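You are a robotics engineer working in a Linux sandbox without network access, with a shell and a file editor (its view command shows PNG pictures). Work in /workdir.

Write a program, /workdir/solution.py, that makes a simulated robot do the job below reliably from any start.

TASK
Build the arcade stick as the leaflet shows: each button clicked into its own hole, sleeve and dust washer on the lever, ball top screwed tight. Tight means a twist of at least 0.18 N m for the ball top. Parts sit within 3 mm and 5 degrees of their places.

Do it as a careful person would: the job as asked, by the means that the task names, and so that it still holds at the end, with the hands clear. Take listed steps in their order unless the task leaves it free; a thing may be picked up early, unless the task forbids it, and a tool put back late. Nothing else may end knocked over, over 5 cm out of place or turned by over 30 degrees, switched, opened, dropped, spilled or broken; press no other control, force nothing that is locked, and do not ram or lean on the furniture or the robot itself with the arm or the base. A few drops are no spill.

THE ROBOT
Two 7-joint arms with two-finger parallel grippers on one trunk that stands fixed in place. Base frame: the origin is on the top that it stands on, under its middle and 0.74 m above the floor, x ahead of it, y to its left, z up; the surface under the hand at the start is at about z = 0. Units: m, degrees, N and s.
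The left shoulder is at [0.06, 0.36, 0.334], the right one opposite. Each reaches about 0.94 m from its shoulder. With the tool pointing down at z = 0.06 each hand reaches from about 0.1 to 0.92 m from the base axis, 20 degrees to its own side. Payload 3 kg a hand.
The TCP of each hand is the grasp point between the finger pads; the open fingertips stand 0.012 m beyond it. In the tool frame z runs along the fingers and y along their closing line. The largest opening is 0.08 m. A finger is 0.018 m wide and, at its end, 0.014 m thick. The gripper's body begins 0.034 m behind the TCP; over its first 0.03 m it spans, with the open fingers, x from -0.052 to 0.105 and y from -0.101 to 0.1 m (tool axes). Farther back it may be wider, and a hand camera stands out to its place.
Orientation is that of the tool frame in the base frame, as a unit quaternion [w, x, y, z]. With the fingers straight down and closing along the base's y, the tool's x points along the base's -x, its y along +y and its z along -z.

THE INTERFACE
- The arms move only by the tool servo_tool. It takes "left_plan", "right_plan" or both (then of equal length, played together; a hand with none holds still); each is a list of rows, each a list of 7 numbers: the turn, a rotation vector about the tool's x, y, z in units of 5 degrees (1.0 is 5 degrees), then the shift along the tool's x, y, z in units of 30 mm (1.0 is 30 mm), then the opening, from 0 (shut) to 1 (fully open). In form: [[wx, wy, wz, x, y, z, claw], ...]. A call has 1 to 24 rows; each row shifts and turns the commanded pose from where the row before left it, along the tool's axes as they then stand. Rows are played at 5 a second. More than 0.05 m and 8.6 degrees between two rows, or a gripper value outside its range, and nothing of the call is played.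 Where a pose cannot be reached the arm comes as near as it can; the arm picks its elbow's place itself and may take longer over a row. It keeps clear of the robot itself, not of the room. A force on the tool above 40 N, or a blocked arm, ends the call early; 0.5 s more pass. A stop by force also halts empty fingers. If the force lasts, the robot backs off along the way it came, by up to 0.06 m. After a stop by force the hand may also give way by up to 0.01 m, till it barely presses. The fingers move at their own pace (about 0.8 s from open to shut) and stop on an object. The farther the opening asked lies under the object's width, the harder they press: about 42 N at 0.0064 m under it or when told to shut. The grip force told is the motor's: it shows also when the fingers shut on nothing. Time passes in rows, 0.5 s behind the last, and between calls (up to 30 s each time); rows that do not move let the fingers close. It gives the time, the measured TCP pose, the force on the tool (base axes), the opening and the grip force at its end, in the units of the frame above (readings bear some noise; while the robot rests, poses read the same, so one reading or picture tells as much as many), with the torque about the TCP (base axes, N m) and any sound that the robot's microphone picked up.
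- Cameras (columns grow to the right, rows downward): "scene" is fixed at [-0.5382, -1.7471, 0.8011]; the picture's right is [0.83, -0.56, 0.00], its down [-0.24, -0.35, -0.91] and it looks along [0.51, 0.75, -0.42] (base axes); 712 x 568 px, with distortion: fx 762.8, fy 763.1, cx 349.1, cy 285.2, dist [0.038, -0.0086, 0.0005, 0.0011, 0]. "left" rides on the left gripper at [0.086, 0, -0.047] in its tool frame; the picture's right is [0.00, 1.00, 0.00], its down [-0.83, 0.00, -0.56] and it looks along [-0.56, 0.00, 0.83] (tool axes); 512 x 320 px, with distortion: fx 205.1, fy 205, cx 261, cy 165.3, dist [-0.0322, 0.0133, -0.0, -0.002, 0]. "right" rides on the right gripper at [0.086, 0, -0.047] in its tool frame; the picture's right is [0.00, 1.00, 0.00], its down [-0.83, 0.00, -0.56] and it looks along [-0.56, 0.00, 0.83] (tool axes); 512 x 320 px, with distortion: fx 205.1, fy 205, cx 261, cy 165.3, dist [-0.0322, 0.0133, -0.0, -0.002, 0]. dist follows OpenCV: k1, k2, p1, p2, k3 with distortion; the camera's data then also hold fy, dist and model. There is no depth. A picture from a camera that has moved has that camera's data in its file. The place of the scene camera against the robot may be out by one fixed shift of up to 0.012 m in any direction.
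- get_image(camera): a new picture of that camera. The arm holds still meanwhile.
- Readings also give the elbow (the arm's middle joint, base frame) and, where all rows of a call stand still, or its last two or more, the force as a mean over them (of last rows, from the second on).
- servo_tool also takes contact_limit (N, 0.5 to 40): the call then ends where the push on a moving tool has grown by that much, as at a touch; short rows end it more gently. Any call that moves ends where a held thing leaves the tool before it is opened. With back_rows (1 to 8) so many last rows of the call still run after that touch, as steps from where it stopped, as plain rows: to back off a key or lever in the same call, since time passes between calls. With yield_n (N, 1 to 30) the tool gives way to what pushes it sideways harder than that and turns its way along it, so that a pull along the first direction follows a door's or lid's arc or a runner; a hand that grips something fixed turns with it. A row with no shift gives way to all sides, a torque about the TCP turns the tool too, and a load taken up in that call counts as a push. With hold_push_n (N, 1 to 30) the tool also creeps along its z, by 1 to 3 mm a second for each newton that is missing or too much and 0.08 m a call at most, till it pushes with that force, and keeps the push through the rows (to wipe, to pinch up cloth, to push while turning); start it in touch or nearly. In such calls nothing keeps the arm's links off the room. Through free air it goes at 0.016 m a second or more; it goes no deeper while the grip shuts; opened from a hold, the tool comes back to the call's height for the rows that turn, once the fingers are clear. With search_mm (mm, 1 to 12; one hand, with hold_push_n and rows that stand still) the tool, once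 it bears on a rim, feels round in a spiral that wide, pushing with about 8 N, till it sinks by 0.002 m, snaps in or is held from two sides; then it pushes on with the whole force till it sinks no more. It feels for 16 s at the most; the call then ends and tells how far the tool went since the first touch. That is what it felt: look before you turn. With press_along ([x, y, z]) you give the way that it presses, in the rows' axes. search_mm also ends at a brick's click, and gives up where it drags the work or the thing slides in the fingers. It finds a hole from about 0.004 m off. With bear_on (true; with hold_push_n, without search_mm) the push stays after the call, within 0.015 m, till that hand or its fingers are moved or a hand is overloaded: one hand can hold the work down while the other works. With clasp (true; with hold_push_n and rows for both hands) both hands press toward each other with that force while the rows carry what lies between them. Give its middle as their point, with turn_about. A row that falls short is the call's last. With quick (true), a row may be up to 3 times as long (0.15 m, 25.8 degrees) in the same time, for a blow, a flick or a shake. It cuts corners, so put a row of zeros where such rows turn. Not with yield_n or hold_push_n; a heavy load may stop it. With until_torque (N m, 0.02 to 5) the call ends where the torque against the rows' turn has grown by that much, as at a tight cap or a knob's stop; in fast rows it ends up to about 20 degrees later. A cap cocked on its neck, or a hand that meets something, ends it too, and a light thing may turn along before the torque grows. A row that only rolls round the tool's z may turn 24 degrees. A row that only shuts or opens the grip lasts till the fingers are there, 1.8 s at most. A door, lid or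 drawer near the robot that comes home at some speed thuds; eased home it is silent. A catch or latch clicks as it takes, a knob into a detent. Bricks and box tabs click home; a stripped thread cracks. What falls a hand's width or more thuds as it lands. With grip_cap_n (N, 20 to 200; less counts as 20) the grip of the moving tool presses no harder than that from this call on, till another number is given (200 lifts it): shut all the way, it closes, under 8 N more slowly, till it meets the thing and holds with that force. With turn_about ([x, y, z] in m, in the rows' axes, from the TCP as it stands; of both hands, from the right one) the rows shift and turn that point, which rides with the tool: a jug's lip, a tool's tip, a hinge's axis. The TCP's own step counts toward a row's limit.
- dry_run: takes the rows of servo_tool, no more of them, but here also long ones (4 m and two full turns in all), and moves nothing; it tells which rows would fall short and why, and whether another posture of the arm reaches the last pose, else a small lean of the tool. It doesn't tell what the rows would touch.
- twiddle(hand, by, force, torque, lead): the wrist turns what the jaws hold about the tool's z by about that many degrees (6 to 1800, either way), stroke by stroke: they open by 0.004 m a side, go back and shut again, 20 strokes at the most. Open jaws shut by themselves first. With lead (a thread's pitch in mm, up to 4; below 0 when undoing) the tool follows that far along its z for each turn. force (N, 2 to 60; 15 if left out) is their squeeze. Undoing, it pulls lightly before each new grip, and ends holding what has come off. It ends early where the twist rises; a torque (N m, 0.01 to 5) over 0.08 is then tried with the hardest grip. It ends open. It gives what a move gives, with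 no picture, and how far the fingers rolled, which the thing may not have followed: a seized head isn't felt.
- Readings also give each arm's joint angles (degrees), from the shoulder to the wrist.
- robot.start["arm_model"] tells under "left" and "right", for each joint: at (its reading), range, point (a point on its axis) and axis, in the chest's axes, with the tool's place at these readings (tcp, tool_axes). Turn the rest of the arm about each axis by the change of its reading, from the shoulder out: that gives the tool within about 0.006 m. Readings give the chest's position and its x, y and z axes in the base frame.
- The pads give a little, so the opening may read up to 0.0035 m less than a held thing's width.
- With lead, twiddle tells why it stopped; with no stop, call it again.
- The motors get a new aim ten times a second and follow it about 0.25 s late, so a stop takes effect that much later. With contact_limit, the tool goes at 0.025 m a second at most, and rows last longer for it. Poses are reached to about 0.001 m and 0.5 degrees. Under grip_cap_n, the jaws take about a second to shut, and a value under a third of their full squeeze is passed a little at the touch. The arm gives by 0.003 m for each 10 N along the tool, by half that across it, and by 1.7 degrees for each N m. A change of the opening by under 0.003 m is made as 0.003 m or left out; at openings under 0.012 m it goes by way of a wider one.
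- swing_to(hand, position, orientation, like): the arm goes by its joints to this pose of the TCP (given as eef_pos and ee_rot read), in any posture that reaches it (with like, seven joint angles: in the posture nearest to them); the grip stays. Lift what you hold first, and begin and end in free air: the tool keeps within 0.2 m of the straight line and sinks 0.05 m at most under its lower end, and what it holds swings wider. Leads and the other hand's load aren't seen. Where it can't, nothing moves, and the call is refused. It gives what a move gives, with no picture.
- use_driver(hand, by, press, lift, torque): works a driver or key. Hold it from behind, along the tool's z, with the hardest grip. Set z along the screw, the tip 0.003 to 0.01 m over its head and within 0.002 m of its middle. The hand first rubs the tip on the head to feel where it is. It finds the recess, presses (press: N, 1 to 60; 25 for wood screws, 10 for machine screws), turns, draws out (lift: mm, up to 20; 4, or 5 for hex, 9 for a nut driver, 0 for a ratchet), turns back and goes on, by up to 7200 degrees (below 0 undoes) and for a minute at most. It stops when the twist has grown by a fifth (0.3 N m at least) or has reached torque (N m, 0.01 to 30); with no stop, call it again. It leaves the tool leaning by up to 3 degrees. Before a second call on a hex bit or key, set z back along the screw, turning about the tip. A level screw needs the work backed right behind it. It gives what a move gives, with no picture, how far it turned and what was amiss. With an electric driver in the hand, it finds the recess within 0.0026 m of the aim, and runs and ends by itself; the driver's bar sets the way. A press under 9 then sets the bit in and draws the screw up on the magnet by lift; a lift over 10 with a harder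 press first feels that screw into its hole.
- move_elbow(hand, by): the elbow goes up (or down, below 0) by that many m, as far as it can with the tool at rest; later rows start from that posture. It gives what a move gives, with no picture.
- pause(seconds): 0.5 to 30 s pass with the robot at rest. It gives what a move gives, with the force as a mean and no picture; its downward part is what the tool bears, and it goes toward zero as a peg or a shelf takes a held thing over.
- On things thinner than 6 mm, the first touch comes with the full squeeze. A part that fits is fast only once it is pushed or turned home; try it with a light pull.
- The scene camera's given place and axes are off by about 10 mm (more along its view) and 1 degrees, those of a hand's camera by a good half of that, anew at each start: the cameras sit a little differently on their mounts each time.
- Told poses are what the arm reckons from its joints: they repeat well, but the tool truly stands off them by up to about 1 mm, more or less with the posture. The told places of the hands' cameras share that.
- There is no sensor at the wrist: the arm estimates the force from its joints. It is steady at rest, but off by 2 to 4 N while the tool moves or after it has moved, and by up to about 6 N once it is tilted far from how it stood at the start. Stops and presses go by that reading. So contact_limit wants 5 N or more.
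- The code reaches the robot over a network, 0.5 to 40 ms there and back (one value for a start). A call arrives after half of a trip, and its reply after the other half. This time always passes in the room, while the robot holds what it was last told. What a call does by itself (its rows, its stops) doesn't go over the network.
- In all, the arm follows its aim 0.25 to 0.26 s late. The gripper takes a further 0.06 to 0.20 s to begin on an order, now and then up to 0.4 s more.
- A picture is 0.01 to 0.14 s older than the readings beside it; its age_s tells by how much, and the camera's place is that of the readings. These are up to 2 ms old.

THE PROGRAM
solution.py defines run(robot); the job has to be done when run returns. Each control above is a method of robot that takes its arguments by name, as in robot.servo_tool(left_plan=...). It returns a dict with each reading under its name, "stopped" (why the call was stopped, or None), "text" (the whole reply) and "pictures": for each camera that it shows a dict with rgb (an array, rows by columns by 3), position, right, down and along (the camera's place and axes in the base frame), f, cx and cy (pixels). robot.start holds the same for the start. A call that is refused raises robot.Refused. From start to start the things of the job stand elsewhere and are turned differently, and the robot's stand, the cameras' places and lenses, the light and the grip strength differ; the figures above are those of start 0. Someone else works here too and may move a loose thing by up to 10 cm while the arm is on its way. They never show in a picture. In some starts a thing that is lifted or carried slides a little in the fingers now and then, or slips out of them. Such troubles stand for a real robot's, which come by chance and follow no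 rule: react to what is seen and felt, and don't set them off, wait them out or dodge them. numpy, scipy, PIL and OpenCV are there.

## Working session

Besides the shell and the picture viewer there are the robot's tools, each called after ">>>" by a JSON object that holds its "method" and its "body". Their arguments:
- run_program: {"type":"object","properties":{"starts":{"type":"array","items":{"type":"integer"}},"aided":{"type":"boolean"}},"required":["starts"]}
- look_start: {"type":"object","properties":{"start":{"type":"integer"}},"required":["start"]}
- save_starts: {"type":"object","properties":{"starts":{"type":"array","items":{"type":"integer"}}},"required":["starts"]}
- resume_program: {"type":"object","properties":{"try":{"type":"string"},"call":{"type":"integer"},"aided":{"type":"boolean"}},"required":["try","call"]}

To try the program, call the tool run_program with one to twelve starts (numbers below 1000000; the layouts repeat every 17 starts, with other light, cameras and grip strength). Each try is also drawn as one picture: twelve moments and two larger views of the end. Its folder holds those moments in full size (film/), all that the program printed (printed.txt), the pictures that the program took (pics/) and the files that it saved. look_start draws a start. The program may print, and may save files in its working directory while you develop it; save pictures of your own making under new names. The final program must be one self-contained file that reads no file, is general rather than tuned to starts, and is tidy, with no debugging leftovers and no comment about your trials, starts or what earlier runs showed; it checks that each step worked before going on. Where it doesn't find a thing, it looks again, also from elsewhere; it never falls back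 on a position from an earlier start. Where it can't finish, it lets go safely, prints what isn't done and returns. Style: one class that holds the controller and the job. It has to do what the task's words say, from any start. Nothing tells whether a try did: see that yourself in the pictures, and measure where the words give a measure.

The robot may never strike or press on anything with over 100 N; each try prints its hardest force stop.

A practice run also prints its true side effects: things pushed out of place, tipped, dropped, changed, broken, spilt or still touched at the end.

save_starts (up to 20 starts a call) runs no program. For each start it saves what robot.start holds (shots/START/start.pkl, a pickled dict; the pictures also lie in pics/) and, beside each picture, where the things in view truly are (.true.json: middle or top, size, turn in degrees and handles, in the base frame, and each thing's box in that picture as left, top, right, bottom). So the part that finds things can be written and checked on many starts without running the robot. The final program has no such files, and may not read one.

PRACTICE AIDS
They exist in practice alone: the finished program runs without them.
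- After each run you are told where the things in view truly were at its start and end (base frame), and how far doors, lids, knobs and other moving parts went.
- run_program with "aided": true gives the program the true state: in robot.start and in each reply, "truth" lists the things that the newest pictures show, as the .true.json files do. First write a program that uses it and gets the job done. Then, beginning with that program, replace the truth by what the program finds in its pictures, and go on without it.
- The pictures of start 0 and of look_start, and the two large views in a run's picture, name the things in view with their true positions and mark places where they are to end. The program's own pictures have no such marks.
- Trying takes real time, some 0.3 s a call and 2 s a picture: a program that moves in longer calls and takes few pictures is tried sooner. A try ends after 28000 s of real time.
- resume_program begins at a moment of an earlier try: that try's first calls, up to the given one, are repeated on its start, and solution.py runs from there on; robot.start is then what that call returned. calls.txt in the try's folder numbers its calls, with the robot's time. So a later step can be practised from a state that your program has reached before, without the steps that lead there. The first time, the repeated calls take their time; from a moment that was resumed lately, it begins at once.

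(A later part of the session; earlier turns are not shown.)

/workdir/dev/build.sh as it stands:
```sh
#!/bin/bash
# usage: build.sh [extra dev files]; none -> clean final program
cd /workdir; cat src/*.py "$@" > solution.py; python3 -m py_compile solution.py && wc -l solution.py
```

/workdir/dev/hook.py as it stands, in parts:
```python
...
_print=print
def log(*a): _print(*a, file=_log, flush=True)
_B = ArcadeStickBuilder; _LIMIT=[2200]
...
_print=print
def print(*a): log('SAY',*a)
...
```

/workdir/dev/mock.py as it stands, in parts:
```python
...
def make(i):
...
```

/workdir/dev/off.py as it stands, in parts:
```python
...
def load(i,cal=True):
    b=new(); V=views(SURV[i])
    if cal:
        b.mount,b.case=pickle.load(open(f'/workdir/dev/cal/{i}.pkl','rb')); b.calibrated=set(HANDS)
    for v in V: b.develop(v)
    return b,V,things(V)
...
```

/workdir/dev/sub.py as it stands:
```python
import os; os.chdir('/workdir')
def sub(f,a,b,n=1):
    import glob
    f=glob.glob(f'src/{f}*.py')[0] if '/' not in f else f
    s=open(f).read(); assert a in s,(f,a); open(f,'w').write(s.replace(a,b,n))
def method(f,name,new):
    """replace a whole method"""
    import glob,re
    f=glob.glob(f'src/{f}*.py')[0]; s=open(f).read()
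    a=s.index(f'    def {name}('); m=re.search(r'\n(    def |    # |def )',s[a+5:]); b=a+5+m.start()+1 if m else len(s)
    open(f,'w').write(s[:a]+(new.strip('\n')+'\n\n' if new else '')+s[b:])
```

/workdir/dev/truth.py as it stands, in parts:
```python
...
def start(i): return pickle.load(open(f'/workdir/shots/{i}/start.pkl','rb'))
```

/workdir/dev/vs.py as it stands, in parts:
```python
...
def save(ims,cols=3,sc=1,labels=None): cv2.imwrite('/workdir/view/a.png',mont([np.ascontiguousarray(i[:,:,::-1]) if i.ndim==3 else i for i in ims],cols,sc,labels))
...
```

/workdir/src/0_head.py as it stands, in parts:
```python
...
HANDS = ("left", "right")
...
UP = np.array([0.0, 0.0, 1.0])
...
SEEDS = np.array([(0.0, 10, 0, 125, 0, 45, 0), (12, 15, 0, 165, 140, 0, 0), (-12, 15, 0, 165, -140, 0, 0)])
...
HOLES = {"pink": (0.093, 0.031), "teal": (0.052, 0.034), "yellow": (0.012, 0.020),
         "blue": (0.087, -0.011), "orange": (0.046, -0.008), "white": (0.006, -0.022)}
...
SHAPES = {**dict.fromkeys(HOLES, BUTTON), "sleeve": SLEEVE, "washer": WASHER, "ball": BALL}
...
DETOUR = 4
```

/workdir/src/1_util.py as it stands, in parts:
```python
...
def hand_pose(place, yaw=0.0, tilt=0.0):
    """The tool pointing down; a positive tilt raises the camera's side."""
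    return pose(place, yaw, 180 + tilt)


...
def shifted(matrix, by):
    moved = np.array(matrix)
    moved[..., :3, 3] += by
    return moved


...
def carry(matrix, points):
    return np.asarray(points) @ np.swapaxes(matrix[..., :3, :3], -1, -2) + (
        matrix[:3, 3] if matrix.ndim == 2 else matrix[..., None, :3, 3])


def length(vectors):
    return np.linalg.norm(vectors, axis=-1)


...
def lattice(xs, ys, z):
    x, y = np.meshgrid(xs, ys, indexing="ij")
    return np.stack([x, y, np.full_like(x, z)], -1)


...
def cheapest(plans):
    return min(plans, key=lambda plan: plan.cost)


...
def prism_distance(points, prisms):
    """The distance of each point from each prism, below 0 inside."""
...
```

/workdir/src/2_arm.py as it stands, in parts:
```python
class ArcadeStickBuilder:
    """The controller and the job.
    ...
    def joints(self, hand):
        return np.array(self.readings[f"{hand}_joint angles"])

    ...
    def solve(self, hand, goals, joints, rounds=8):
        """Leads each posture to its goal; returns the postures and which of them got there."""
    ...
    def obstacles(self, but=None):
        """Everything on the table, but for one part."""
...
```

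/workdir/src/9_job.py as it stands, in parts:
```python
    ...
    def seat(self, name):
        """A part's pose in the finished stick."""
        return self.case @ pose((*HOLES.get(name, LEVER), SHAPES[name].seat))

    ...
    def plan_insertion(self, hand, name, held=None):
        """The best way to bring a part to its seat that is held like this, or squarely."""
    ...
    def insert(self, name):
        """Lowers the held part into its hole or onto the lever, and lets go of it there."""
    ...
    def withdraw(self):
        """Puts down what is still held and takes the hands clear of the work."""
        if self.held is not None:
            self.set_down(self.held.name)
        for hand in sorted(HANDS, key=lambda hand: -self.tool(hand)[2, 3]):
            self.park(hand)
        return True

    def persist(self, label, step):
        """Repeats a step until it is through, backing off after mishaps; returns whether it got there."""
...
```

View /workdir/view/ends.png

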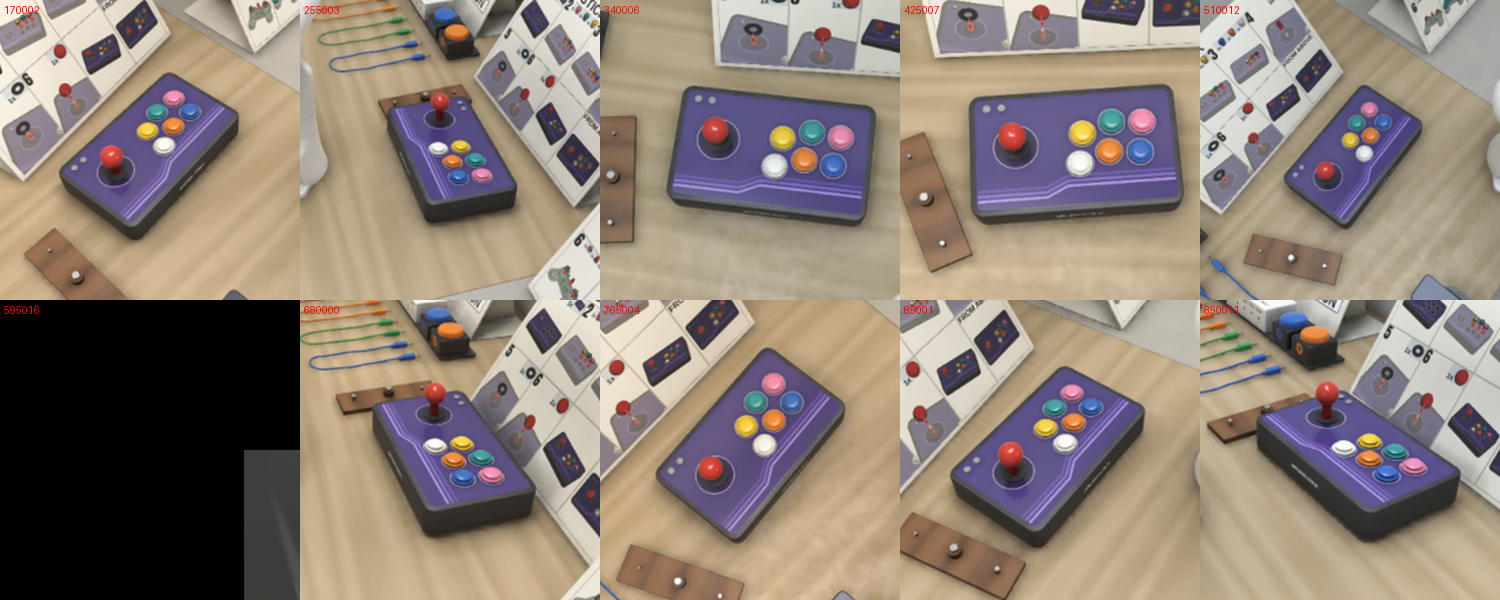

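View /workdir/runs/043_start595016/film.png

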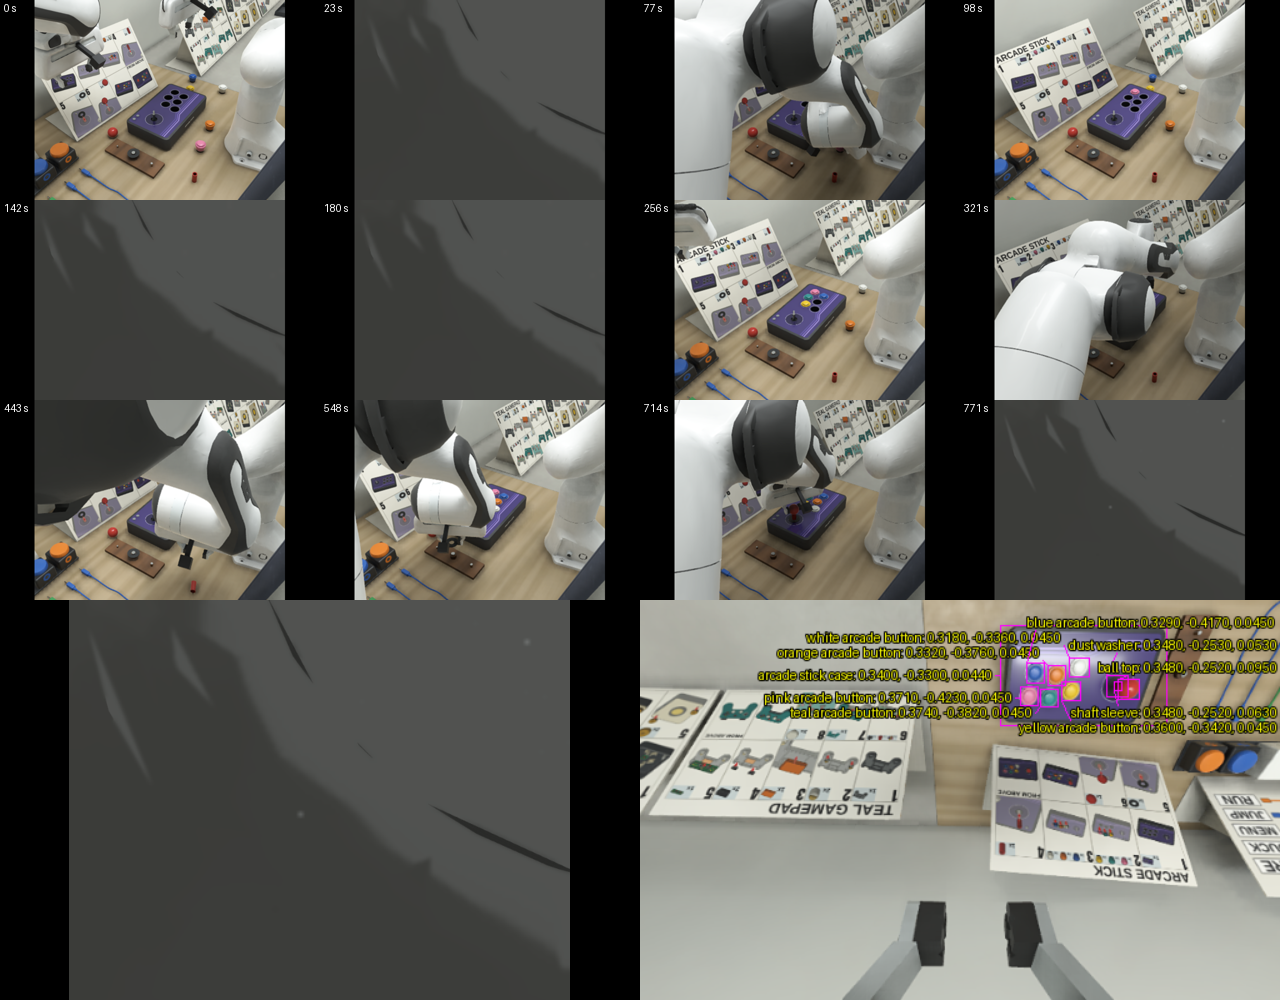

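```bash
cd /workdir && awk '$1>=300 && $1<=400 {printf "%s@%s:%s ",$1,$2,substr($4,1,3)}' runs/043_start595016/calls.txt; echo; python3 - <<'E'
import glob,json
for f in sorted(glob.glob('runs/043_start595016/pics/*.json'))[-36:]:
    print(f.split('/')[-1][:-5],[round(x,2) for x in json.load(open(f))['position']],end='; ')
E
```

```text
300@471.5:ser 301@472.2:ser 302@473.5:ser 303@476.5:ser 304@478.7:swi 305@483.3:swi 306@483.3:dry 307@486.1:ser 308@489.0:ser 309@490.2:ser 310@491.5:ser 311@494.4:swi 312@494.4:get 313@498.1:swi 314@498.1:get 315@500.0:ser 316@502.9:swi 317@505.3:swi 318@505.3:dry 319@505.4:get 320@508.7:ser 321@509.4:ser 322@510.6:ser 323@513.1:ser 324@514.2:swi 325@516.0:swi 326@516.1:dry 327@516.1:get 328@517.5:ser 329@520.6:ser 330@523.8:ser 331@524.9:ser 332@526.4:ser 333@528.8:swi 334@528.8:get 335@532.1:swi 336@532.1:get 337@535.7:swi 338@535.7:get 339@537.4:ser 340@539.9:swi 341@539.9:dry 342@540.0:get 343@543.3:ser 344@544.0:ser 345@545.4:ser 346@548.1:ser 347@549.1:swi 348@550.7:swi 349@550.8:dry 350@550.8:get 351@552.2:ser 352@555.5:ser 353@563.6:ser 354@564.7:ser 355@566.1:ser 356@567.6:ser 357@569.0:ser 358@569.7:swi 359@569.8:dry 360@569.8:get 361@572.5:ser 362@575.1:ser 363@576.7:ser 364@577.7:swi 365@580.2:swi 366@583.3:swi 367@583.3:get 368@586.9:swi 369@587.0:get 370@589.8:swi 371@589.8:get 372@590.8:swi 373@593.8:swi 374@594.6:swi 375@594.6:get 376@595.7:swi 377@600.4:swi 378@601.3:swi 379@601.3:get 380@603.5:ser 381@604.4:swi 382@609.1:swi 383@611.9:swi 384@612.0:dry 385@612.0:get 386@615.3:ser 387@616.1:ser 388@617.7:ser 389@620.6:ser 390@621.7:swi 391@623.5:swi 392@623.5:dry 393@623.5:get 394@625.7:ser 395@626.6:ser 396@628.7:ser 397@631.6:ser 398@633.0:ser 399@634.9:ser 400@636.5:ser 
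236_left [0.5, -0.05, 0.13]; 244_left [0.4, -0.32, 0.15]; 254_left [0.39, -0.32, 0.17]; 263_right [0.25, -0.53, 0.22]; 265_right [0.15, -0.62, 0.2]; 269_right [0.19, -0.54, 0.14]; 277_right [0.26, -0.29, 0.16]; 291_left [0.3, -0.25, 0.17]; 299_left [0.39, -0.29, 0.17]; 307_left [0.23, -0.09, 0.19]; 310_left [0.08, -0.06, 0.19]; 314_left [0.1, -0.06, 0.12]; 326_left [0.22, -0.08, 0.19]; 329_left [0.11, -0.04, 0.19]; 338_left [0.2, -0.04, 0.18]; 341_left [0.12, -0.12, 0.21]; 348_right [0.09, -0.01, 0.07]; 362_right [0.25, -0.01, 0.19]; 364_right [0.35, -0.15, 0.19]; 369_left [0.31, 0.03, 0.13]; 377_left [0.32, -0.17, 0.19]; 385_left [0.26, -0.25, 0.22]; 387_left [0.35, -0.01, 0.2]; 389_left [0.23, -0.14, 0.2]; 393_left [0.29, -0.04, 0.12]; 402_left [0.31, -0.18, 0.16]; 412_left [0.3, -0.18, 0.16]; 420_right [0.37, -0.09, 0.19]; 422_right [0.42, -0.26, 0.19]; 424_right [0.54, -0.27, 0.16]; 428_right [0.45, -0.07, 0.25]; 432_right [0.5, -0.02, 0.16]; 439_left [0.37, -0.17, 0.12]; 447_left [0.26, -0.25, 0.18]; 461_left [0.27, -0.21, 0.18]; 562_left [0.27, -0.21, 0.19]; 
```

```bash
cd /workdir && awk '$1>=255 && $1<=300 {printf "%s@%s:%s ",$1,$2,substr($4,1,3)}' runs/043_start595016/calls.txt; echo; grep -n pause runs/043_start680000/calls.txt; n=$(grep pause runs/043_start680000/calls.txt | head -1| awk '{print $1}'); awk -v n=$n '$1>=n-14 && $1<=n+6 {printf "%s@%s:%s ",$1,$2,substr($4,1,3)}' runs/043_start680000/calls.txt; python3 - <<'E'
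from PIL import Image
fs=['595016/pics/%s.png'%n for n in('314_left','326_left','338_left')]+['255003/pics/%s.png'%n for n in('404_left','412_left','441_left')]
W=Image.new('RGB',(1536,640))
for k,f in enumerate(fs): W.paste(Image.open('runs/043_start'+f),(k%3*512,k//3*320))
W.save('view/a.png')
E
awk '$1>=345 && $1<=386 {printf "%s@%s:%s ",$1,$2,substr($4,1,3)}' runs/043_start255003/calls.txt
```

```text
255@395.5:dry 256@395.5:get 257@398.1:ser 258@402.7:ser 259@404.2:ser 260@405.8:swi 261@407.4:swi 262@408.4:swi 263@408.4:get 264@410.6:swi 265@412.2:swi 266@412.3:get 267@414.3:ser 268@415.3:swi 269@415.4:dry 270@415.4:get 271@418.7:ser 272@419.5:ser 273@420.6:ser 274@422.7:ser 275@425.1:ser 276@426.6:pau 277@427.9:ser 278@429.4:ser 279@431.0:swi 280@432.9:swi 281@433.0:get 282@434.6:swi 283@436.2:swi 284@436.2:get 285@443.0:ser 286@444.9:ser 287@445.8:ser 288@448.1:ser 289@450.5:swi 290@450.5:get 291@452.6:swi 292@454.5:swi 293@454.5:get 294@460.2:ser 295@462.7:swi 296@465.5:swi 297@468.1:swi 298@468.1:dry 299@468.1:get 300@471.5:ser 
269:269 399.2 s pause
255@377.6:swi 256@380.1:swi 257@380.1:get 258@382.6:ser 259@384.2:swi 260@385.8:swi 261@385.8:dry 262@385.8:get 263@389.1:ser 264@389.8:ser 265@391.1:ser 266@394.0:ser 267@395.4:swi 268@397.7:ser 269@399.2:pau 270@400.5:ser 271@402.0:ser 272@403.5:swi 273@403.5:get 274@405.3:swi 275@407.2:swi 345@547.5:get 346@548.8:ser 347@550.0:swi 348@550.1:dry 349@550.1:get 350@553.5:ser 351@554.2:ser 352@555.7:ser 353@558.5:ser 354@564.6:swi 355@565.4:swi 356@565.5:dry 357@565.5:get 358@566.9:ser 359@567.7:ser 360@568.5:ser 361@569.2:ser 362@571.2:ser 363@579.7:ser 364@582.6:ser 365@584.0:ser 366@584.7:ser 367@585.4:ser 368@587.0:ser 369@588.5:ser 370@589.8:ser 371@591.7:swi 372@593.3:swi 373@595.0:swi 374@599.4:swi 375@599.4:dry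 376@599.4:get 377@604.4:swi 378@604.4:get 379@606.0:ser 380@607.7:swi 381@610.0:swi 382@612.1:swi 383@612.1:dry 384@612.2:get 385@614.1:ser 386@615.3:ser 
```

View /workdir/view/a.png

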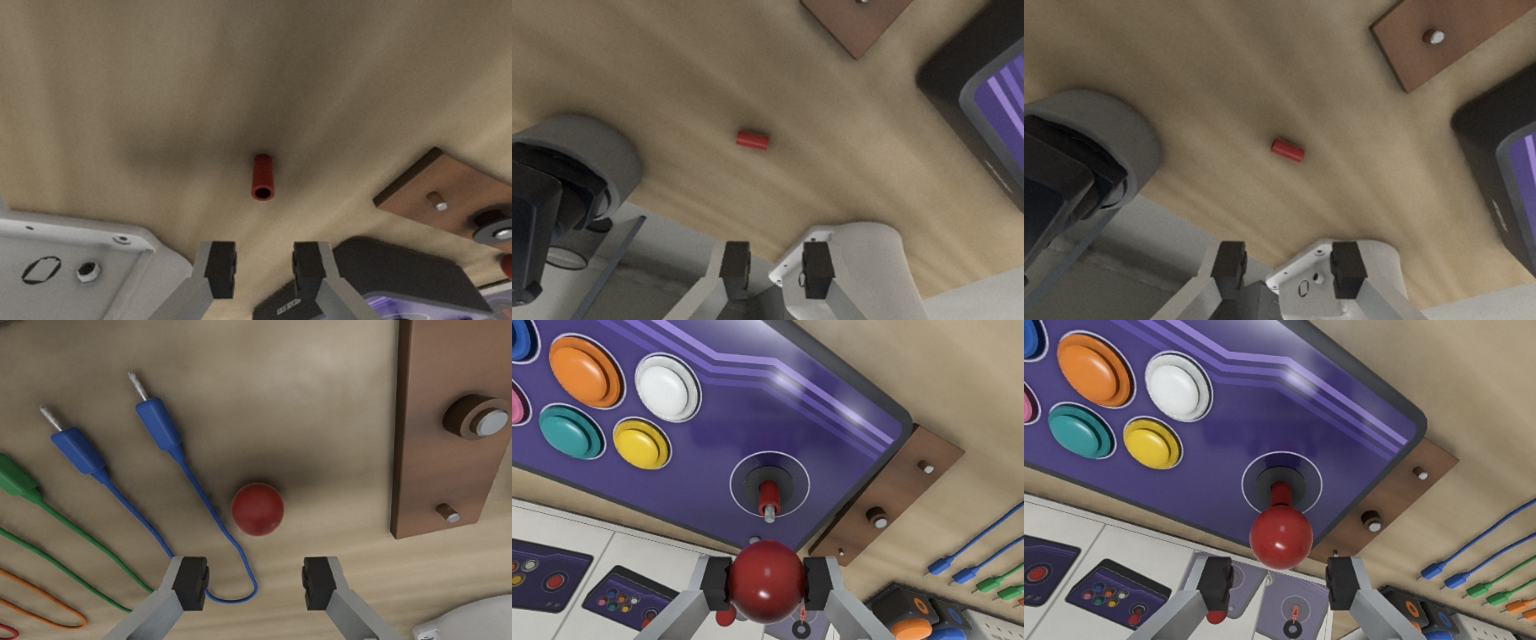

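```bash
cd /workdir && cat > solution.py <<'E'
def run(robot):
    s=robot.start
    print({k:v for k,v in s.items() if k not in('text','pictures','truth','arm_model') and not k.startswith(('right','chest')) })
    r=robot.get_image(camera='left')
    print([(t['name'],t['centre'],t.get('tilt'),t.get('yaw')) for t in r.get('truth',[]) if t['name'] in('ball top','arcade stick case','shaft sleeve')])
E
```

```text
(no output)
```

>>> {"method": "resume_program", "body": {"try": "043_start255003", "call": 363, "aided": true}}

```text
start 255003: the program ran to its end; ended at 573 s after 1 calls; force stops 1, the hardest at 40 N; side effects: arcade ball is still touched; picture: runs/044_start255003/film.png
truly, at the start (base frame, m): arcade stick case middle [0.351, -0.459, 0.044], turned -94.0 degrees; shaft sleeve middle [0.197, -0.401, 0.015], turned -27.0 degrees; dust washer middle [0.371, -0.25, 0.023], turned 91.0 degrees; orange arcade button middle [0.179, -0.722, 0.017], turned 1.0 degrees; pink arcade button middle [0.203, -0.596, 0.017], turned 30.0 degrees; white arcade button middle [0.208, -0.474, 0.017], turned -98.0 degrees; teal arcade button middle [0.14, -0.632, 0.017], turned -92.0 degrees; blue arcade button middle [0.277, -0.675, 0.017], turned 102.0 degrees; yellow arcade button middle [0.42, -0.662, 0.017], turned -170.0 degrees; ball top middle [0.203, -0.24, 0.017], turned -8.0 degrees; blue plug middle [0.414, -0.091, 0.006], turned 90.0 degrees; blue plug middle [0.414, -0.036, 0.006], turned 90.0 degrees; wiring chart middle [0.639, 0.16, 0.14], turned -90.0 degrees; green plug middle [0.414, 0.021, 0.006], turned 90.0 degrees; green plug middle [0.414, 0.076, 0.006], turned 90.0 degrees; switch board middle [0.51, 0.16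, 0.031], turned -90.0 degrees
truly, at the end (base frame, m): arcade stick case middle [0.349, -0.445, 0.044], turned -92.0 degrees; shaft sleeve middle [0.36, -0.368, 0.063], turned -60.0 degrees; dust washer middle [0.36, -0.368, 0.053], turned 96.0 degrees; orange arcade button middle [0.34, -0.491, 0.045], turned 51.0 degrees; pink arcade button middle [0.378, -0.539, 0.045], turned 95.0 degrees; white arcade button middle [0.327, -0.451, 0.045], turned -55.0 degrees; teal arcade button middle [0.382, -0.498, 0.045], turned -85.0 degrees; blue arcade button middle [0.336, -0.532, 0.045], turned 100.0 degrees; yellow arcade button middle [0.369, -0.458, 0.045], turned -164.0 degrees; ball top middle [0.359, -0.367, 0.101], turned -96.0 degrees; peg block middle [0.371, -0.25, 0.014], turned -89.0 degrees; arcade stick leaflet middle [0.611, -0.4, 0.133], turned -87.0 degrees; blue plug middle [0.414, -0.091, 0.006], turned 90.0 degrees; blue lead middle [0.294, -0.064, 0.003]; blue plug middle [0.414, -0.036, 0.006], turned 90.0 degrees; green plug middle [0.414, 0.021, 0.006], turned 90.0 degrees
{'stopped': None, 'time': 572.8, 'left_eef_pos': [0.3599, -0.3672, 0.1021], 'left_ee_rot': [-0.01, -0.222, 0.974, 0.047], 'left_ft_force': [-7.1, 20.9, 13.5], 'left_mean force': [-0.31, 2.87, 6.11], 'left_ft_torque': [0.08, 0.05, -0.01], 'left_gripper_width': 0.0338, 'left_grip_force': 21.4, 'left_joint angles': [69.2, 75.3, -5.5, 29.6, 5.6, 80.8, 92.1], 'left_elbow': [0.1829, 0.058, 0.3351], 'left hand out of reach, approached as far as the arm can': 'row 3 (row 3: the arm is stretched; short by 0.0 m and 0.0 degrees)', "left joints allow a turn about the tool's z of": [300.0, -30.0], 'the left tool went since the first touch': [-0.0073, 0.0137, -0.0063], 'stops so far':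 '1, the hardest at 40 N'}
[('arcade stick case', [0.349, -0.445, 0.044], 0, -92.0), ('shaft sleeve', [0.36, -0.368, 0.063], 0, -60.0), ('ball top', [0.359, -0.367, 0.101], 0, -96.0)]
```

>>> {"method": "resume_program", "body": {"try": "043_start255003", "call": 364, "aided": true}}

```text
start 255003: the program ran to its end; ended at 576 s after 1 calls; force stops 0; side effects: arcade ball is still touched; picture: runs/045_start255003/film.png
truly, at the start (base frame, m): arcade stick case middle [0.351, -0.459, 0.044], turned -94.0 degrees; shaft sleeve middle [0.197, -0.401, 0.015], turned -27.0 degrees; dust washer middle [0.371, -0.25, 0.023], turned 91.0 degrees; orange arcade button middle [0.179, -0.722, 0.017], turned 1.0 degrees; pink arcade button middle [0.203, -0.596, 0.017], turned 30.0 degrees; white arcade button middle [0.208, -0.474, 0.017], turned -98.0 degrees; teal arcade button middle [0.14, -0.632, 0.017], turned -92.0 degrees; blue arcade button middle [0.277, -0.675, 0.017], turned 102.0 degrees; yellow arcade button middle [0.42, -0.662, 0.017], turned -170.0 degrees; ball top middle [0.203, -0.24, 0.017], turned -8.0 degrees; blue plug middle [0.414, -0.091, 0.006], turned 90.0 degrees; blue plug middle [0.414, -0.036, 0.006], turned 90.0 degrees; wiring chart middle [0.639, 0.16, 0.14], turned -90.0 degrees; green plug middle [0.414, 0.021, 0.006], turned 90.0 degrees; green plug middle [0.414, 0.076, 0.006], turned 90.0 degrees; switch board middle [0.51, 0.16, 0.031], turned -90.0 degrees
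truly, at the end (base frame, m): arcade stick case middle [0.349, -0.445, 0.044], turned -92.0 degrees; shaft sleeve middle [0.359, -0.368, 0.063], turned -61.0 degrees; dust washer middle [0.36, -0.368, 0.053], turned 96.0 degrees; orange arcade button middle [0.34, -0.491, 0.045], turned 51.0 degrees; pink arcade button middle [0.377, -0.539, 0.045], turned 95.0 degrees; white arcade button middle [0.327, -0.45, 0.045], turned -55.0 degrees; teal arcade button middle [0.381, -0.498, 0.045], turned -85.0 degrees; blue arcade button middle [0.336, -0.532, 0.045], turned 100.0 degrees; yellow arcade button middle [0.369, -0.457, 0.045], turned -164.0 degrees; ball top middle [0.359, -0.367, 0.1], turned 68.0 degrees; peg block middle [0.371, -0.25, 0.014], turned -89.0 degrees; arcade stick leaflet middle [0.611, -0.4, 0.133], turned -87.0 degrees; blue plug middle [0.414, -0.091, 0.006], turned 90.0 degrees; blue lead middle [0.294, -0.064, 0.003]; blue plug middle [0.414, -0.036, 0.006], turned 90.0 degrees; green plug middle [0.414, 0.021, 0.006], turned 90.0 degrees
{'stopped': None, 'time': 575.7, 'left_eef_pos': [0.3584, -0.367, 0.0998], 'left_ee_rot': [-0.046, 0.997, 0.052, -0.017], 'left_ft_force': [-3.5, 11.5, 3.7], 'left_ft_torque': [0.06, 0.04, -0.04], 'left_gripper_width': 0.0338, 'left_grip_force': 22.5, 'left_joint angles': [63.4, 75.9, 14.3, 29.6, -13.9, 81.1, -103.4], 'left_elbow': [0.1877, 0.0602, 0.3338], "left joints allow a turn about the tool's z of": [100.0, -230.0], 'stops so far': '1, the hardest at 40 N'}
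[('arcade stick case', [0.349, -0.445, 0.044], 0, -92.0), ('shaft sleeve', [0.359, -0.368, 0.063], 0, -61.0), ('ball top', [0.359, -0.367, 0.1], 0, 68.0)]
```

>>> {"method": "resume_program", "body": {"try": "043_start595016", "call": 287, "aided": true}}

```text
start 595016: the program ran to its end; ended at 449 s after 1 calls; force stops 2, the hardest at 40 N; side effects: none; picture: runs/046_start595016/film.png
truly, at the start (base frame, m): arcade stick case middle [0.34, -0.33, 0.044], turned -90.0 degrees; shaft sleeve middle [0.136, -0.145, 0.015], turned -57.0 degrees; dust washer middle [0.33, -0.115, 0.023], turned 90.0 degrees; orange arcade button middle [0.193, -0.361, 0.017], turned 45.0 degrees; pink arcade button middle [0.175, -0.258, 0.017], turned -142.0 degrees; white arcade button middle [0.246, -0.591, 0.017], turned -72.0 degrees; blue arcade button middle [0.388, -0.6, 0.017], turned 4.0 degrees; yellow arcade button middle [0.353, -0.515, 0.017], turned -67.0 degrees; ball top middle [0.451, -0.154, 0.017], turned 91.0 degrees; blue plug middle [0.414, 0.008, 0.006], turned 90.0 degrees; arcade stick leaflet middle [0.605, -0.283, 0.133], turned -95.0 degrees; peg block middle [0.33, -0.115, 0.014], turned -90.0 degrees; blue plug middle [0.414, 0.064, 0.006], turned 90.0 degrees; green plug middle [0.414, 0.12, 0.006], turned 90.0 degrees; blue lead middle [0.294, 0.036, 0.003]; green plug middle [0.414, 0.176, 0.006], turned 90.0 degrees
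truly, at the end (base frame, m): arcade stick case middle [0.34, -0.33, 0.044], turned -90.0 degrees; shaft sleeve middle [0.136, -0.142, 0.015], turned -52.0 degrees; dust washer middle [0.33, -0.115, 0.023], turned 90.0 degrees; orange arcade button middle [0.332, -0.376, 0.045], turned -22.0 degrees; pink arcade button middle [0.371, -0.423, 0.045], turned -100.0 degrees; white arcade button middle [0.318, -0.336, 0.046], turned -65.0 degrees; teal arcade button middle [0.374, -0.382, 0.045], turned 54.0 degrees; blue arcade button middle [0.329, -0.417, 0.045], turned 22.0 degrees; yellow arcade button middle [0.36, -0.342, 0.046], turned -19.0 degrees; ball top middle [0.451, -0.154, 0.017], turned 91.0 degrees; peg block middle [0.33, -0.115, 0.014], turned -90.0 degrees; blue lead middle [0.294, 0.036, 0.003]; blue plug middle [0.414, 0.008, 0.006], turned 90.0 degrees; green lead middle [0.294, 0.148, 0.003]; blue plug middle [0.414, 0.064, 0.006], turned 90.0 degrees; green plug middle [0.414, 0.12, 0.006], turned 90.0 degrees
{'stopped': "stopped in row 3 (left hand): the arm was blocked (arm near the robot's body); the commanded pose is now the measured one", 'time': 449.3, 'left_eef_pos': [0.123, -0.1188, 0.0791], 'left_ee_rot': [0.1, 0.579, 0.804, -0.096], 'left_ft_force': [-1.0, 1.7, 0.0], 'left_ft_torque': [-0.06, -0.21, 0.15], 'left_gripper_width': 0.0389, 'left_grip_force': 0.1, 'left_joint angles': [83.8, 17.8, -3.1, 149.1, -10.8, -2.8, 20.2], 'left_elbow': [0.083, 0.1861, 0.61], "left joints allow a turn about the tool's z of": [280.0, 0.0], 'stops so far': '3, the hardest at 40 N', 'stopped in row 3 (left hand)': "the arm was blocked (arm near the robot's body); the commanded pose is now the measured one"}
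[('arcade stick case', [0.34, -0.33, 0.044], 0, -90.0), ('shaft sleeve', [0.136, -0.142, 0.015], 0, -52.0), ('ball top', [0.451, -0.154, 0.017], 0, 91.0)]
```

```bash
cd /workdir; dev/build.sh; cat > dev/t_q4.py <<'E'
import sys; sys.argv=sys.argv[:2]; sys.path.insert(0,'dev'); from mock import *
for i in eval(sys.argv[1]):
    b=make(i); out=[]; ap=ArcadeStickBuilder.approach; n0=[0]
    def approach(p):
        f=sys._getframe(1).f_code.co_name[:2]; T=p.way[1][None] if f!='ta' else p.way[-1][None]
        q=b.solve(p.hand,T,p.joints[None],6)[0][0]; n0[0]+=f=='se'
        if q[3]<58 or q[3]>171: out.append('%s:%s%s q%.0f c%.1f'%(n[:3],f,p.hand[0].upper(),q[3],p.cost))
        ap(b,p)
    b.approach=approach; G['print']=lambda *a:out.append('!'+a[0]) if 'N m' not in a[0] else 0
    for n in SHAPES:
        if b.persist(n,partial(b.advance,n)): b.done.append(n)
        else: out.append('FAIL'); break
    P(i,'sets',n0[0],*out,sep=' | ')
E
timeout 570 python3 -u dev/t_q4.py 'range(17)'; python3 -c "
import pickle,glob; s=pickle.load(open(glob.glob('shots/*/start.pkl')[0],'rb')); print(s['arm_model']['left']['range'])"
```

```text
1593 solution.py
0 | sets | 1 | was:inL q50 c2.6 | was:hoL q50 c5.2 | bal:inL q52 c1.4 | bal:hoL q52 c1.7
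1 | sets | 3 | !blue: the left camera can't be brought there
2 | sets | 0 | blu:taL q53 c2.7
3 | sets | 1 | whi:inR q171 c3.7 | sle:inR q172 c1.6 | was:inL q56 c2.9 | was:hoR q171 c7.5
4 | sets | 0
5 | sets | 0
6 | sets | 0 | pin:taL q40 c3.6
7 | sets | 0
8 | sets | 0 | yel:taL q54 c1.2
9 | sets | 1 | ora:taL q58 c7.0
10 | sets | 1 | whi:inR q171 c3.5
11 | sets | 2 | ora:hoR q171 c1.0
12 | sets | 0 | yel:taL q45 c2.4
13 | sets | 0 | blu:inR q171 c2.5 | blu:hoR q172 c1.1 | ora:inR q172 c4.8 | ora:hoR q172 c2.2 | sle:inR q172 c2.0
14 | sets | 0
15 | sets | 0 | !teal: the right arm finds no way | ora:taL q45 c3.1
16 | sets | 1 | pin:inL q53 c4.2 | ora:inL q54 c2.2 | ora:hoL q54 c0.4
[[-164.0, 164.0], [-99.0, 99.0], [-164.0, 164.0], [6.0, 174.0], [-164.0, 164.0], [-33.0, 179.0], [-209.0, 119.0]]
```

```bash
cd /workdir && cat > dev/t_q5.py <<'E'
import sys; sys.argv=sys.argv[:1]; sys.path.insert(0,'dev'); from mock import *
for i,d in((3,(0,0,0)),(3,(-.004,.004,0)),(3,(-.007,.014,0)),(0,(0,0,0)),(11,(0,0,0)),(13,(0,0,0))):
    b=make(i); b.case=shifted(b.case,d); b.done=list(HOLES); out=[]
    for n in('sleeve','washer','ball'):
        for h in HANDS:
            p=b.plan_insertion(h,n); q=b.solve(h,p.way[1][None],p.joints[None],6)[0][0]
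            out.append('%s%s q%.0f/%.0f c%.1f'%(n[:2],h[0].upper(),p.joints[3],q[3],p.cost))
        b.done.append(n)
    P(i,*out,sep=' | ')
E
python3 dev/t_q5.py; grep -hE "swing l" runs/041_start411/log.txt | tail -4 | sed 's/F .*dq/dq/' ; grep -h search_mm runs/0{32,37,41}_*/log.txt | grep -oE "first touch': \[[^]]*\]" | sed 's/.*\[//; s/\]//' | awk -F, '{printf "%.0f ", 1000*sqrt($1*$1+$2*$2)}'
```

```text
3 | slL q40/38 c1.8 | slR q172/172 c1.6 | waL q0/112 cinf | waR q172/172 c3.5 | baL q40/40 c2.3 | baR q170/171 c2.1
3 | slL q46/45 c1.5 | slR q172/172 c1.8 | waL q46/44 c3.2 | waR q172/172 c4.5 | baL q46/46 c1.9 | baR q0/156 cinf
3 | slL q54/53 c1.0 | slR q172/172 c1.9 | waL q54/53 c2.7 | waR q170/172 c5.7 | baL q54/54 c1.5 | baR q0/156 cinf
0 | slL q52/51 c1.1 | slR q172/172 c1.6 | waL q52/50 c2.8 | waR q172/172 c3.2 | baL q52/52 c1.6 | baR q171/171 c2.0
11 | slL q68/67 c0.6 | slR q172/172 c1.8 | waL q68/67 c2.3 | waR q172/172 c4.2 | baL q68/68 c1.1 | baR q0/155 cinf
13 | slL q72/71 c0.6 | slR q172/172 c2.0 | waL q72/71 c2.3 | waR q171/172 c5.5 | baL q72/71 c1.1 | baR q0/155 cinf
  #368 t=576.7 swing l n0 [ 0.3651 -0.3821  0.13  ] w 0.0465 dq 1', [68.0, 68.0, -1.0, 41.0, 1.0, 72.0, 43.0]) 
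  #446 t=688.7 swing l n0 [ 0.571  -0.1476  0.3865] w 0.0464 dq 2', [46.0, 33.0, -1.0, 63.0, -0.0, 84.0, 27.0]) 
  #447 t=691.1 swing l n0 [0.5685 0.1503 0.5272] w 0.0464 dq 5', [28.0, -0.0, -5.0, 90.0, -1.0, 91.0, 13.0]) 
  #448 t=692.8 swing l n0 [0.4095 0.3591 0.5486] w 0.0464 dq 0', [0.0, -35.0, 0.0, 120.0, 0.0, 95.0, 0.0]) 
1 2 2 1 1 0 1 1 1 2 1 1 3 2 6 4 0 2 0 3 2 2 0 2 3 1 1 0 1 
```

```bash
cd /workdir && cat > dev/t_move.py <<'E'
import sys; A=sys.argv[1:]; sys.argv=sys.argv[:1]; sys.path.insert(0,'dev'); from mock import *
rng=np.random.default_rng(1); tot=bad=0
for i in eval(A[0]):
    b=make(i); c0=b.case; b.case=None; obs=b.obstacles()+b.stand; k=0; parts=dict(b.parts)
    for _ in range(200):
        a=rng.uniform(0,6.283); d=rng.uniform(.025,.1)*np.array([np.cos(a),np.sin(a),0]); c=shifted(c0,d)
        pts=carry(c,lattice(np.linspace(-.14,.14,29),np.linspace(-.085,.085,18),-.045).reshape(-1,3))
        if prism_distance(pts,obs).min()<.003: continue
        k+=1; b.case=c; b.done=[]; out=[]
        for n in SHAPES:
            p=cheapest(b.plan_insertion(h,n) for h in HANDS)
            if p.cost>8 or p.joints[3]<48 or (n=='ball' and abs(p.joints[4])>60): out.append('%s%s %.0f q%.0f/%.0f'%(n[:3],p.hand[0].upper(),p.cost,*p.joints[3:5]))
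            b.done.append(n)
        tot+=1; bad+=any('inf' in o for o in out)
        if out: P(i,(d[:2]*1e3).round(),*out,sep=' | ')
        if k==int(A[1]): break
    P(i,'free',k,'of',_+1)
P(tot,bad)
E
timeout 570 python3 -u dev/t_move.py '[0,3,10,11,13,16,1,9,5]' 8
```

```text
0 | [-44. -12.] | yelR 9 q171/-44
0 | [-37. -25.] | sleL 2 q44/-1 | wasL 3 q44/-1 | balL 2 q44/4
0 | [-34. -77.] | balL inf q0/0
0 free 8 of 26
3 | [11. 29.] | whiR 8 q171/59
3 | [-23. -14.] | balL inf q0/0
3 | [-23. -37.] | whiR 8 q171/65 | balL inf q0/0
3 | [-14. -36.] | whiR 8 q171/56 | balL inf q0/0
3 free 8 of 20
10 | [ -8. -52.] | sleL 1 q46/-1 | wasL 3 q46/-1 | balL 2 q46/7
10 free 8 of 59
11 free 8 of 59
13 | [28. 13.] | whiR 9 q171/50
13 | [ 15. -42.] | whiR 8 q171/47
13 free 8 of 38
16 | [-42.  30.] | pinL 3 q42/-1
16 | [-21. -18.] | oraL 3 q47/-3
16 | [-36.  -8.] | teaL 3 q43/-1
16 free 8 of 37
1 | [ 20. -73.] | bluL 3 q45/-1
1 | [-51. -36.] | bluR 11 q165/147
1 free 8 of 42
9 | [-34.  -4.] | pinL inf q0/0 | bluL inf q0/0
9 | [-40.   1.] | pinL inf q0/0 | bluL inf q0/0
9 | [-83.  36.] | pinL inf q0/0
9 | [ 12. -51.] | pinL inf q0/0 | bluL inf q0/0
9 | [-51. -14.] | pinL inf q0/0 | bluL inf q0/0
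9 free 8 of 15
5 | [-39.   1.] | balR 5 q160/151
5 | [-28.  -0.] | balR 5 q158/153
5 free 8 of 18
72 9
```

```bash
cd /workdir && python3 - <<'E'
import sys; sys.path.insert(0,'dev')
from sub import sub
sub('2','stretch = np.clip((60 - joints[:, 3]) / 20, 0, None)','stretch = np.clip((60 - joints[:, 3]) / 12, 0, None) ** 3')
sub('9','easiest = cheapest(self.plan_insertion(hand, name) for hand in HANDS).cost','easiest = min(cheapest(self.plan_insertion(hand, name) for hand in HANDS).cost, 3 * DETOUR)')
E
dev/build.sh; cat > dev/t_gap2.py <<'E'
import sys; sys.argv=sys.argv[:1]; sys.path.insert(0,'dev'); from mock import *
b=make(3); b.done=list(SHAPES)[:-1]; b.parts.pop('ball'); c0=b.case; S=SEEDS.copy()
for r in(.31,.30,.29,.28,.27,.26,.25,.23,.21):
    b.case=c0; b.case=shifted(c0,np.r_[.06+r,-.41,0]-b.seat('ball')[:3,3]*[1,1,0]); out=[]
    z=b.seat('ball')[:3,3]+.01*UP
    for seed in [S[0],(25,10,-25,168,50,15,0),(-25,10,25,168,-50,15,0),(25,10,0,168,70,15,0),(-25,10,0,168,-70,15,0),S[1],S[2]]:
        q=np.tile(np.array(seed,float),(12,1)); g=np.array([hand_pose(z,y) for y in range(0,360,30)])
        q,ok=b.solve('right',g,q,60); k=np.abs(q[:,6]+45)+1e3*~ok
        out.append(str(q[k.argmin(),:6].round().astype(int).tolist()).replace(' ','') if ok.any() else '-')
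    p=b.plan_insertion('right','ball'); P('%.3f'%length((z-b.shoulder['right'])[:2]),'%.1f'%p.cost,*out)
E
python3 dev/t_gap2.py
```

```text
1593 solution.py
0.314 1.8 [-6,-7,-3,171,-2,16] [8,-8,-20,171,-10,16] [-14,-7,6,171,3,16] [2,-8,-13,171,-6,16] [-10,-7,1,171,1,16] [-40,17,36,141,158,-27] [21,17,-37,141,-158,-27]
0.304 inf [35,-13,-55,172,-34,19] [36,-13,-56,172,-34,19] [-54,-13,55,172,34,19] [36,-13,-56,172,-34,19] [35,-13,-55,172,-34,19] [-42,16,38,143,158,-27] [23,16,-39,143,-158,-27]
0.294 inf [45,-20,-70,171,-51,24] [45,-20,-70,171,-51,24] [-64,-20,70,171,51,24] [45,-20,-70,171,-51,24] [-64,-20,70,171,51,24] [-44,15,40,144,158,-26] [25,15,-41,145,-158,-26]
0.284 inf [26,14,-43,146,-158,-25] [48,-29,-78,171,-64,32] [-68,-29,78,171,64,32] [48,-29,-78,171,-64,32] [-68,-29,78,171,64,32] [-46,14,42,146,158,-25] [26,14,-43,146,-158,-25]
0.274 3.9 [49,-42,-84,172,-75,44] [49,-42,-84,172,-75,44] [49,-42,-84,172,-75,44] [49,-42,-84,172,-75,44] [49,-42,-84,172,-75,44] [-49,13,45,148,158,-24] [29,13,-45,148,-158,-24]
0.265 3.9 [48,-68,-91,172,-88,68] [48,-68,-91,172,-88,68] [48,-68,-91,172,-88,68] [48,-68,-91,172,-88,68] [48,-68,-91,172,-88,68] [-52,12,48,150,158,-24] [31,12,-48,150,-158,-24]
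0.255 3.9 [34,11,-52,152,-158,-23] - - - - [-56,11,51,152,158,-23] [34,11,-52,152,-158,-23]
0.235 4.3 [42,9,-61,155,-158,-22] - - - - [-66,9,61,155,159,-22] [42,9,-61,155,-158,-22]
0.216 5.8 [-116,-14,90,162,-141,-23] - - [-81,7,75,159,159,-20] [55,8,-76,159,-159,-20] [-82,8,76,159,159,-20] [55,8,-76,159,-158,-20]
```

```bash
cd /workdir && python3 - <<'E'
import sys; sys.path.insert(0,'dev')
from sub import sub
sub('2','length(wrists[:, :2]) < 0.28','length(wrists[:, :2]) < 0.31')
E
cat > dev/e32.py <<'E'


_pi,_po,_adv=_B.plan_insertion,_B.postures,_B.advance
def _po2(s,h,g):
    q,i=_po(s,h,g); k=(np.abs(q[:,4])>115)&(h=='right') if getattr(s,'force',0) else np.ones(len(q),bool)
    return q[k],i[k]
def _pi2(s,*a):
    s.force=1; r=_pi(s,*a); s.force=0; return r
_B.plan_insertion,_B.postures=_pi2,_po2
def run(robot):
    b=ArcadeStickBuilder(robot); b.persist('survey',b.survey)
    try:
        for n in('sleeve','washer','ball'):
            if not b.persist(n,partial(b.advance,n)): break
            b.done.append(n)
        b.withdraw()
    except Exception: log(_tb.format_exc()); _print('EXC')
    _print(b.done)
_LIMIT[0]=1100
E
dev/build.sh dev/hook.py dev/e32.py
```

```text
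1687 solution.py
```

>>> {"method": "run_program", "body": {"starts": [3,13], "aided": true}}

```text
start 3: the program ran to its end; ended at 1103 s after 635 calls; force stops 0; side effects: arcade ball is still touched; picture: runs/047_start3/film.png
truly, at the start (base frame, m): arcade stick case middle [0.351, -0.459, 0.044], turned -94.0 degrees; shaft sleeve middle [0.197, -0.401, 0.015], turned -27.0 degrees; dust washer middle [0.371, -0.25, 0.023], turned 91.0 degrees; orange arcade button middle [0.179, -0.722, 0.017], turned 1.0 degrees; pink arcade button middle [0.203, -0.596, 0.017], turned 30.0 degrees; white arcade button middle [0.208, -0.474, 0.017], turned -98.0 degrees; teal arcade button middle [0.14, -0.632, 0.017], turned -92.0 degrees; blue arcade button middle [0.277, -0.675, 0.017], turned 102.0 degrees; yellow arcade button middle [0.42, -0.662, 0.017], turned -170.0 degrees; ball top middle [0.203, -0.24, 0.017], turned -8.0 degrees; blue plug middle [0.414, -0.091, 0.006], turned 90.0 degrees; blue plug middle [0.414, -0.036, 0.006], turned 90.0 degrees; wiring chart middle [0.639, 0.16, 0.14], turned -90.0 degrees; green plug middle [0.414, 0.021, 0.006], turned 90.0 degrees; green plug middle [0.414, 0.076, 0.006], turned 90.0 degrees; arcade stick leaflet middle [0.611, -0.4, 0.133], turned -87.0 degrees
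truly, at the end (base frame, m): arcade stick case middle [0.351, -0.459, 0.044], turned -94.0 degrees; shaft sleeve middle [0.366, -0.381, 0.063], turned -94.0 degrees; dust washer middle [0.366, -0.382, 0.053], turned -154.0 degrees; orange arcade button middle [0.179, -0.722, 0.017], turned 1.0 degrees; pink arcade button middle [0.203, -0.596, 0.017], turned 30.0 degrees; white arcade button middle [0.208, -0.474, 0.017], turned -98.0 degrees; teal arcade button middle [0.14, -0.632, 0.017], turned -92.0 degrees; blue arcade button middle [0.277, -0.675, 0.017], turned 102.0 degrees; yellow arcade button middle [0.42, -0.662, 0.017], turned -170.0 degrees; ball top middle [0.45, 0.063, 0.507], turned 0.0 degrees
EXC
['sleeve', 'washer']

start 13: the program ran to its end; ended at 343 s after 233 calls; force stops 0; side effects: none; picture: runs/047_start13/film.png
truly, at the start (base frame, m): arcade stick case middle [0.348, -0.41, 0.044], turned -91.0 degrees; shaft sleeve middle [0.189, -0.479, 0.015], turned 42.0 degrees; dust washer middle [0.308, -0.203, 0.023], turned 94.0 degrees; orange arcade button middle [0.3, -0.616, 0.017], turned -18.0 degrees; pink arcade button middle [0.1, -0.719, 0.017], turned -140.0 degrees; white arcade button middle [0.411, -0.617, 0.017], turned -9.0 degrees; teal arcade button middle [0.197, -0.622, 0.017], turned -15.0 degrees; blue arcade button middle [0.293, -0.696, 0.017], turned -4.0 degrees; yellow arcade button middle [0.356, -0.632, 0.017], turned 94.0 degrees; ball top middle [0.411, -0.131, 0.017], turned -81.0 degrees; blue plug middle [0.414, -0.091, 0.006], turned 90.0 degrees; blue plug middle [0.414, -0.036, 0.006], turned 90.0 degrees; wiring chart middle [0.639, 0.16, 0.14], turned -90.0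 degrees; green plug middle [0.414, 0.021, 0.006], turned 90.0 degrees; arcade stick leaflet middle [0.569, -0.392, 0.133], turned -93.0 degrees; green plug middle [0.414, 0.076, 0.006], turned 90.0 degrees
truly, at the end (base frame, m): arcade stick case middle [0.348, -0.411, 0.044], turned -91.0 degrees; shaft sleeve middle [0.357, -0.333, 0.063], turned 27.0 degrees; dust washer middle [0.357, -0.334, 0.053], turned -141.0 degrees; orange arcade button middle [0.3, -0.616, 0.017], turned -18.0 degrees; pink arcade button middle [0.1, -0.719, 0.017], turned -140.0 degrees; white arcade button middle [0.411, -0.617, 0.017], turned -9.0 degrees; teal arcade button middle [0.197, -0.622, 0.017], turned -15.0 degrees; blue arcade button middle [0.293, -0.696, 0.017], turned -4.0 degrees; yellow arcade button middle [0.356, -0.632, 0.017], turned 94.0 degrees; ball top middle [0.357, -0.333, 0.095], turned 67.0 degrees
['sleeve', 'washer', 'ball']
```

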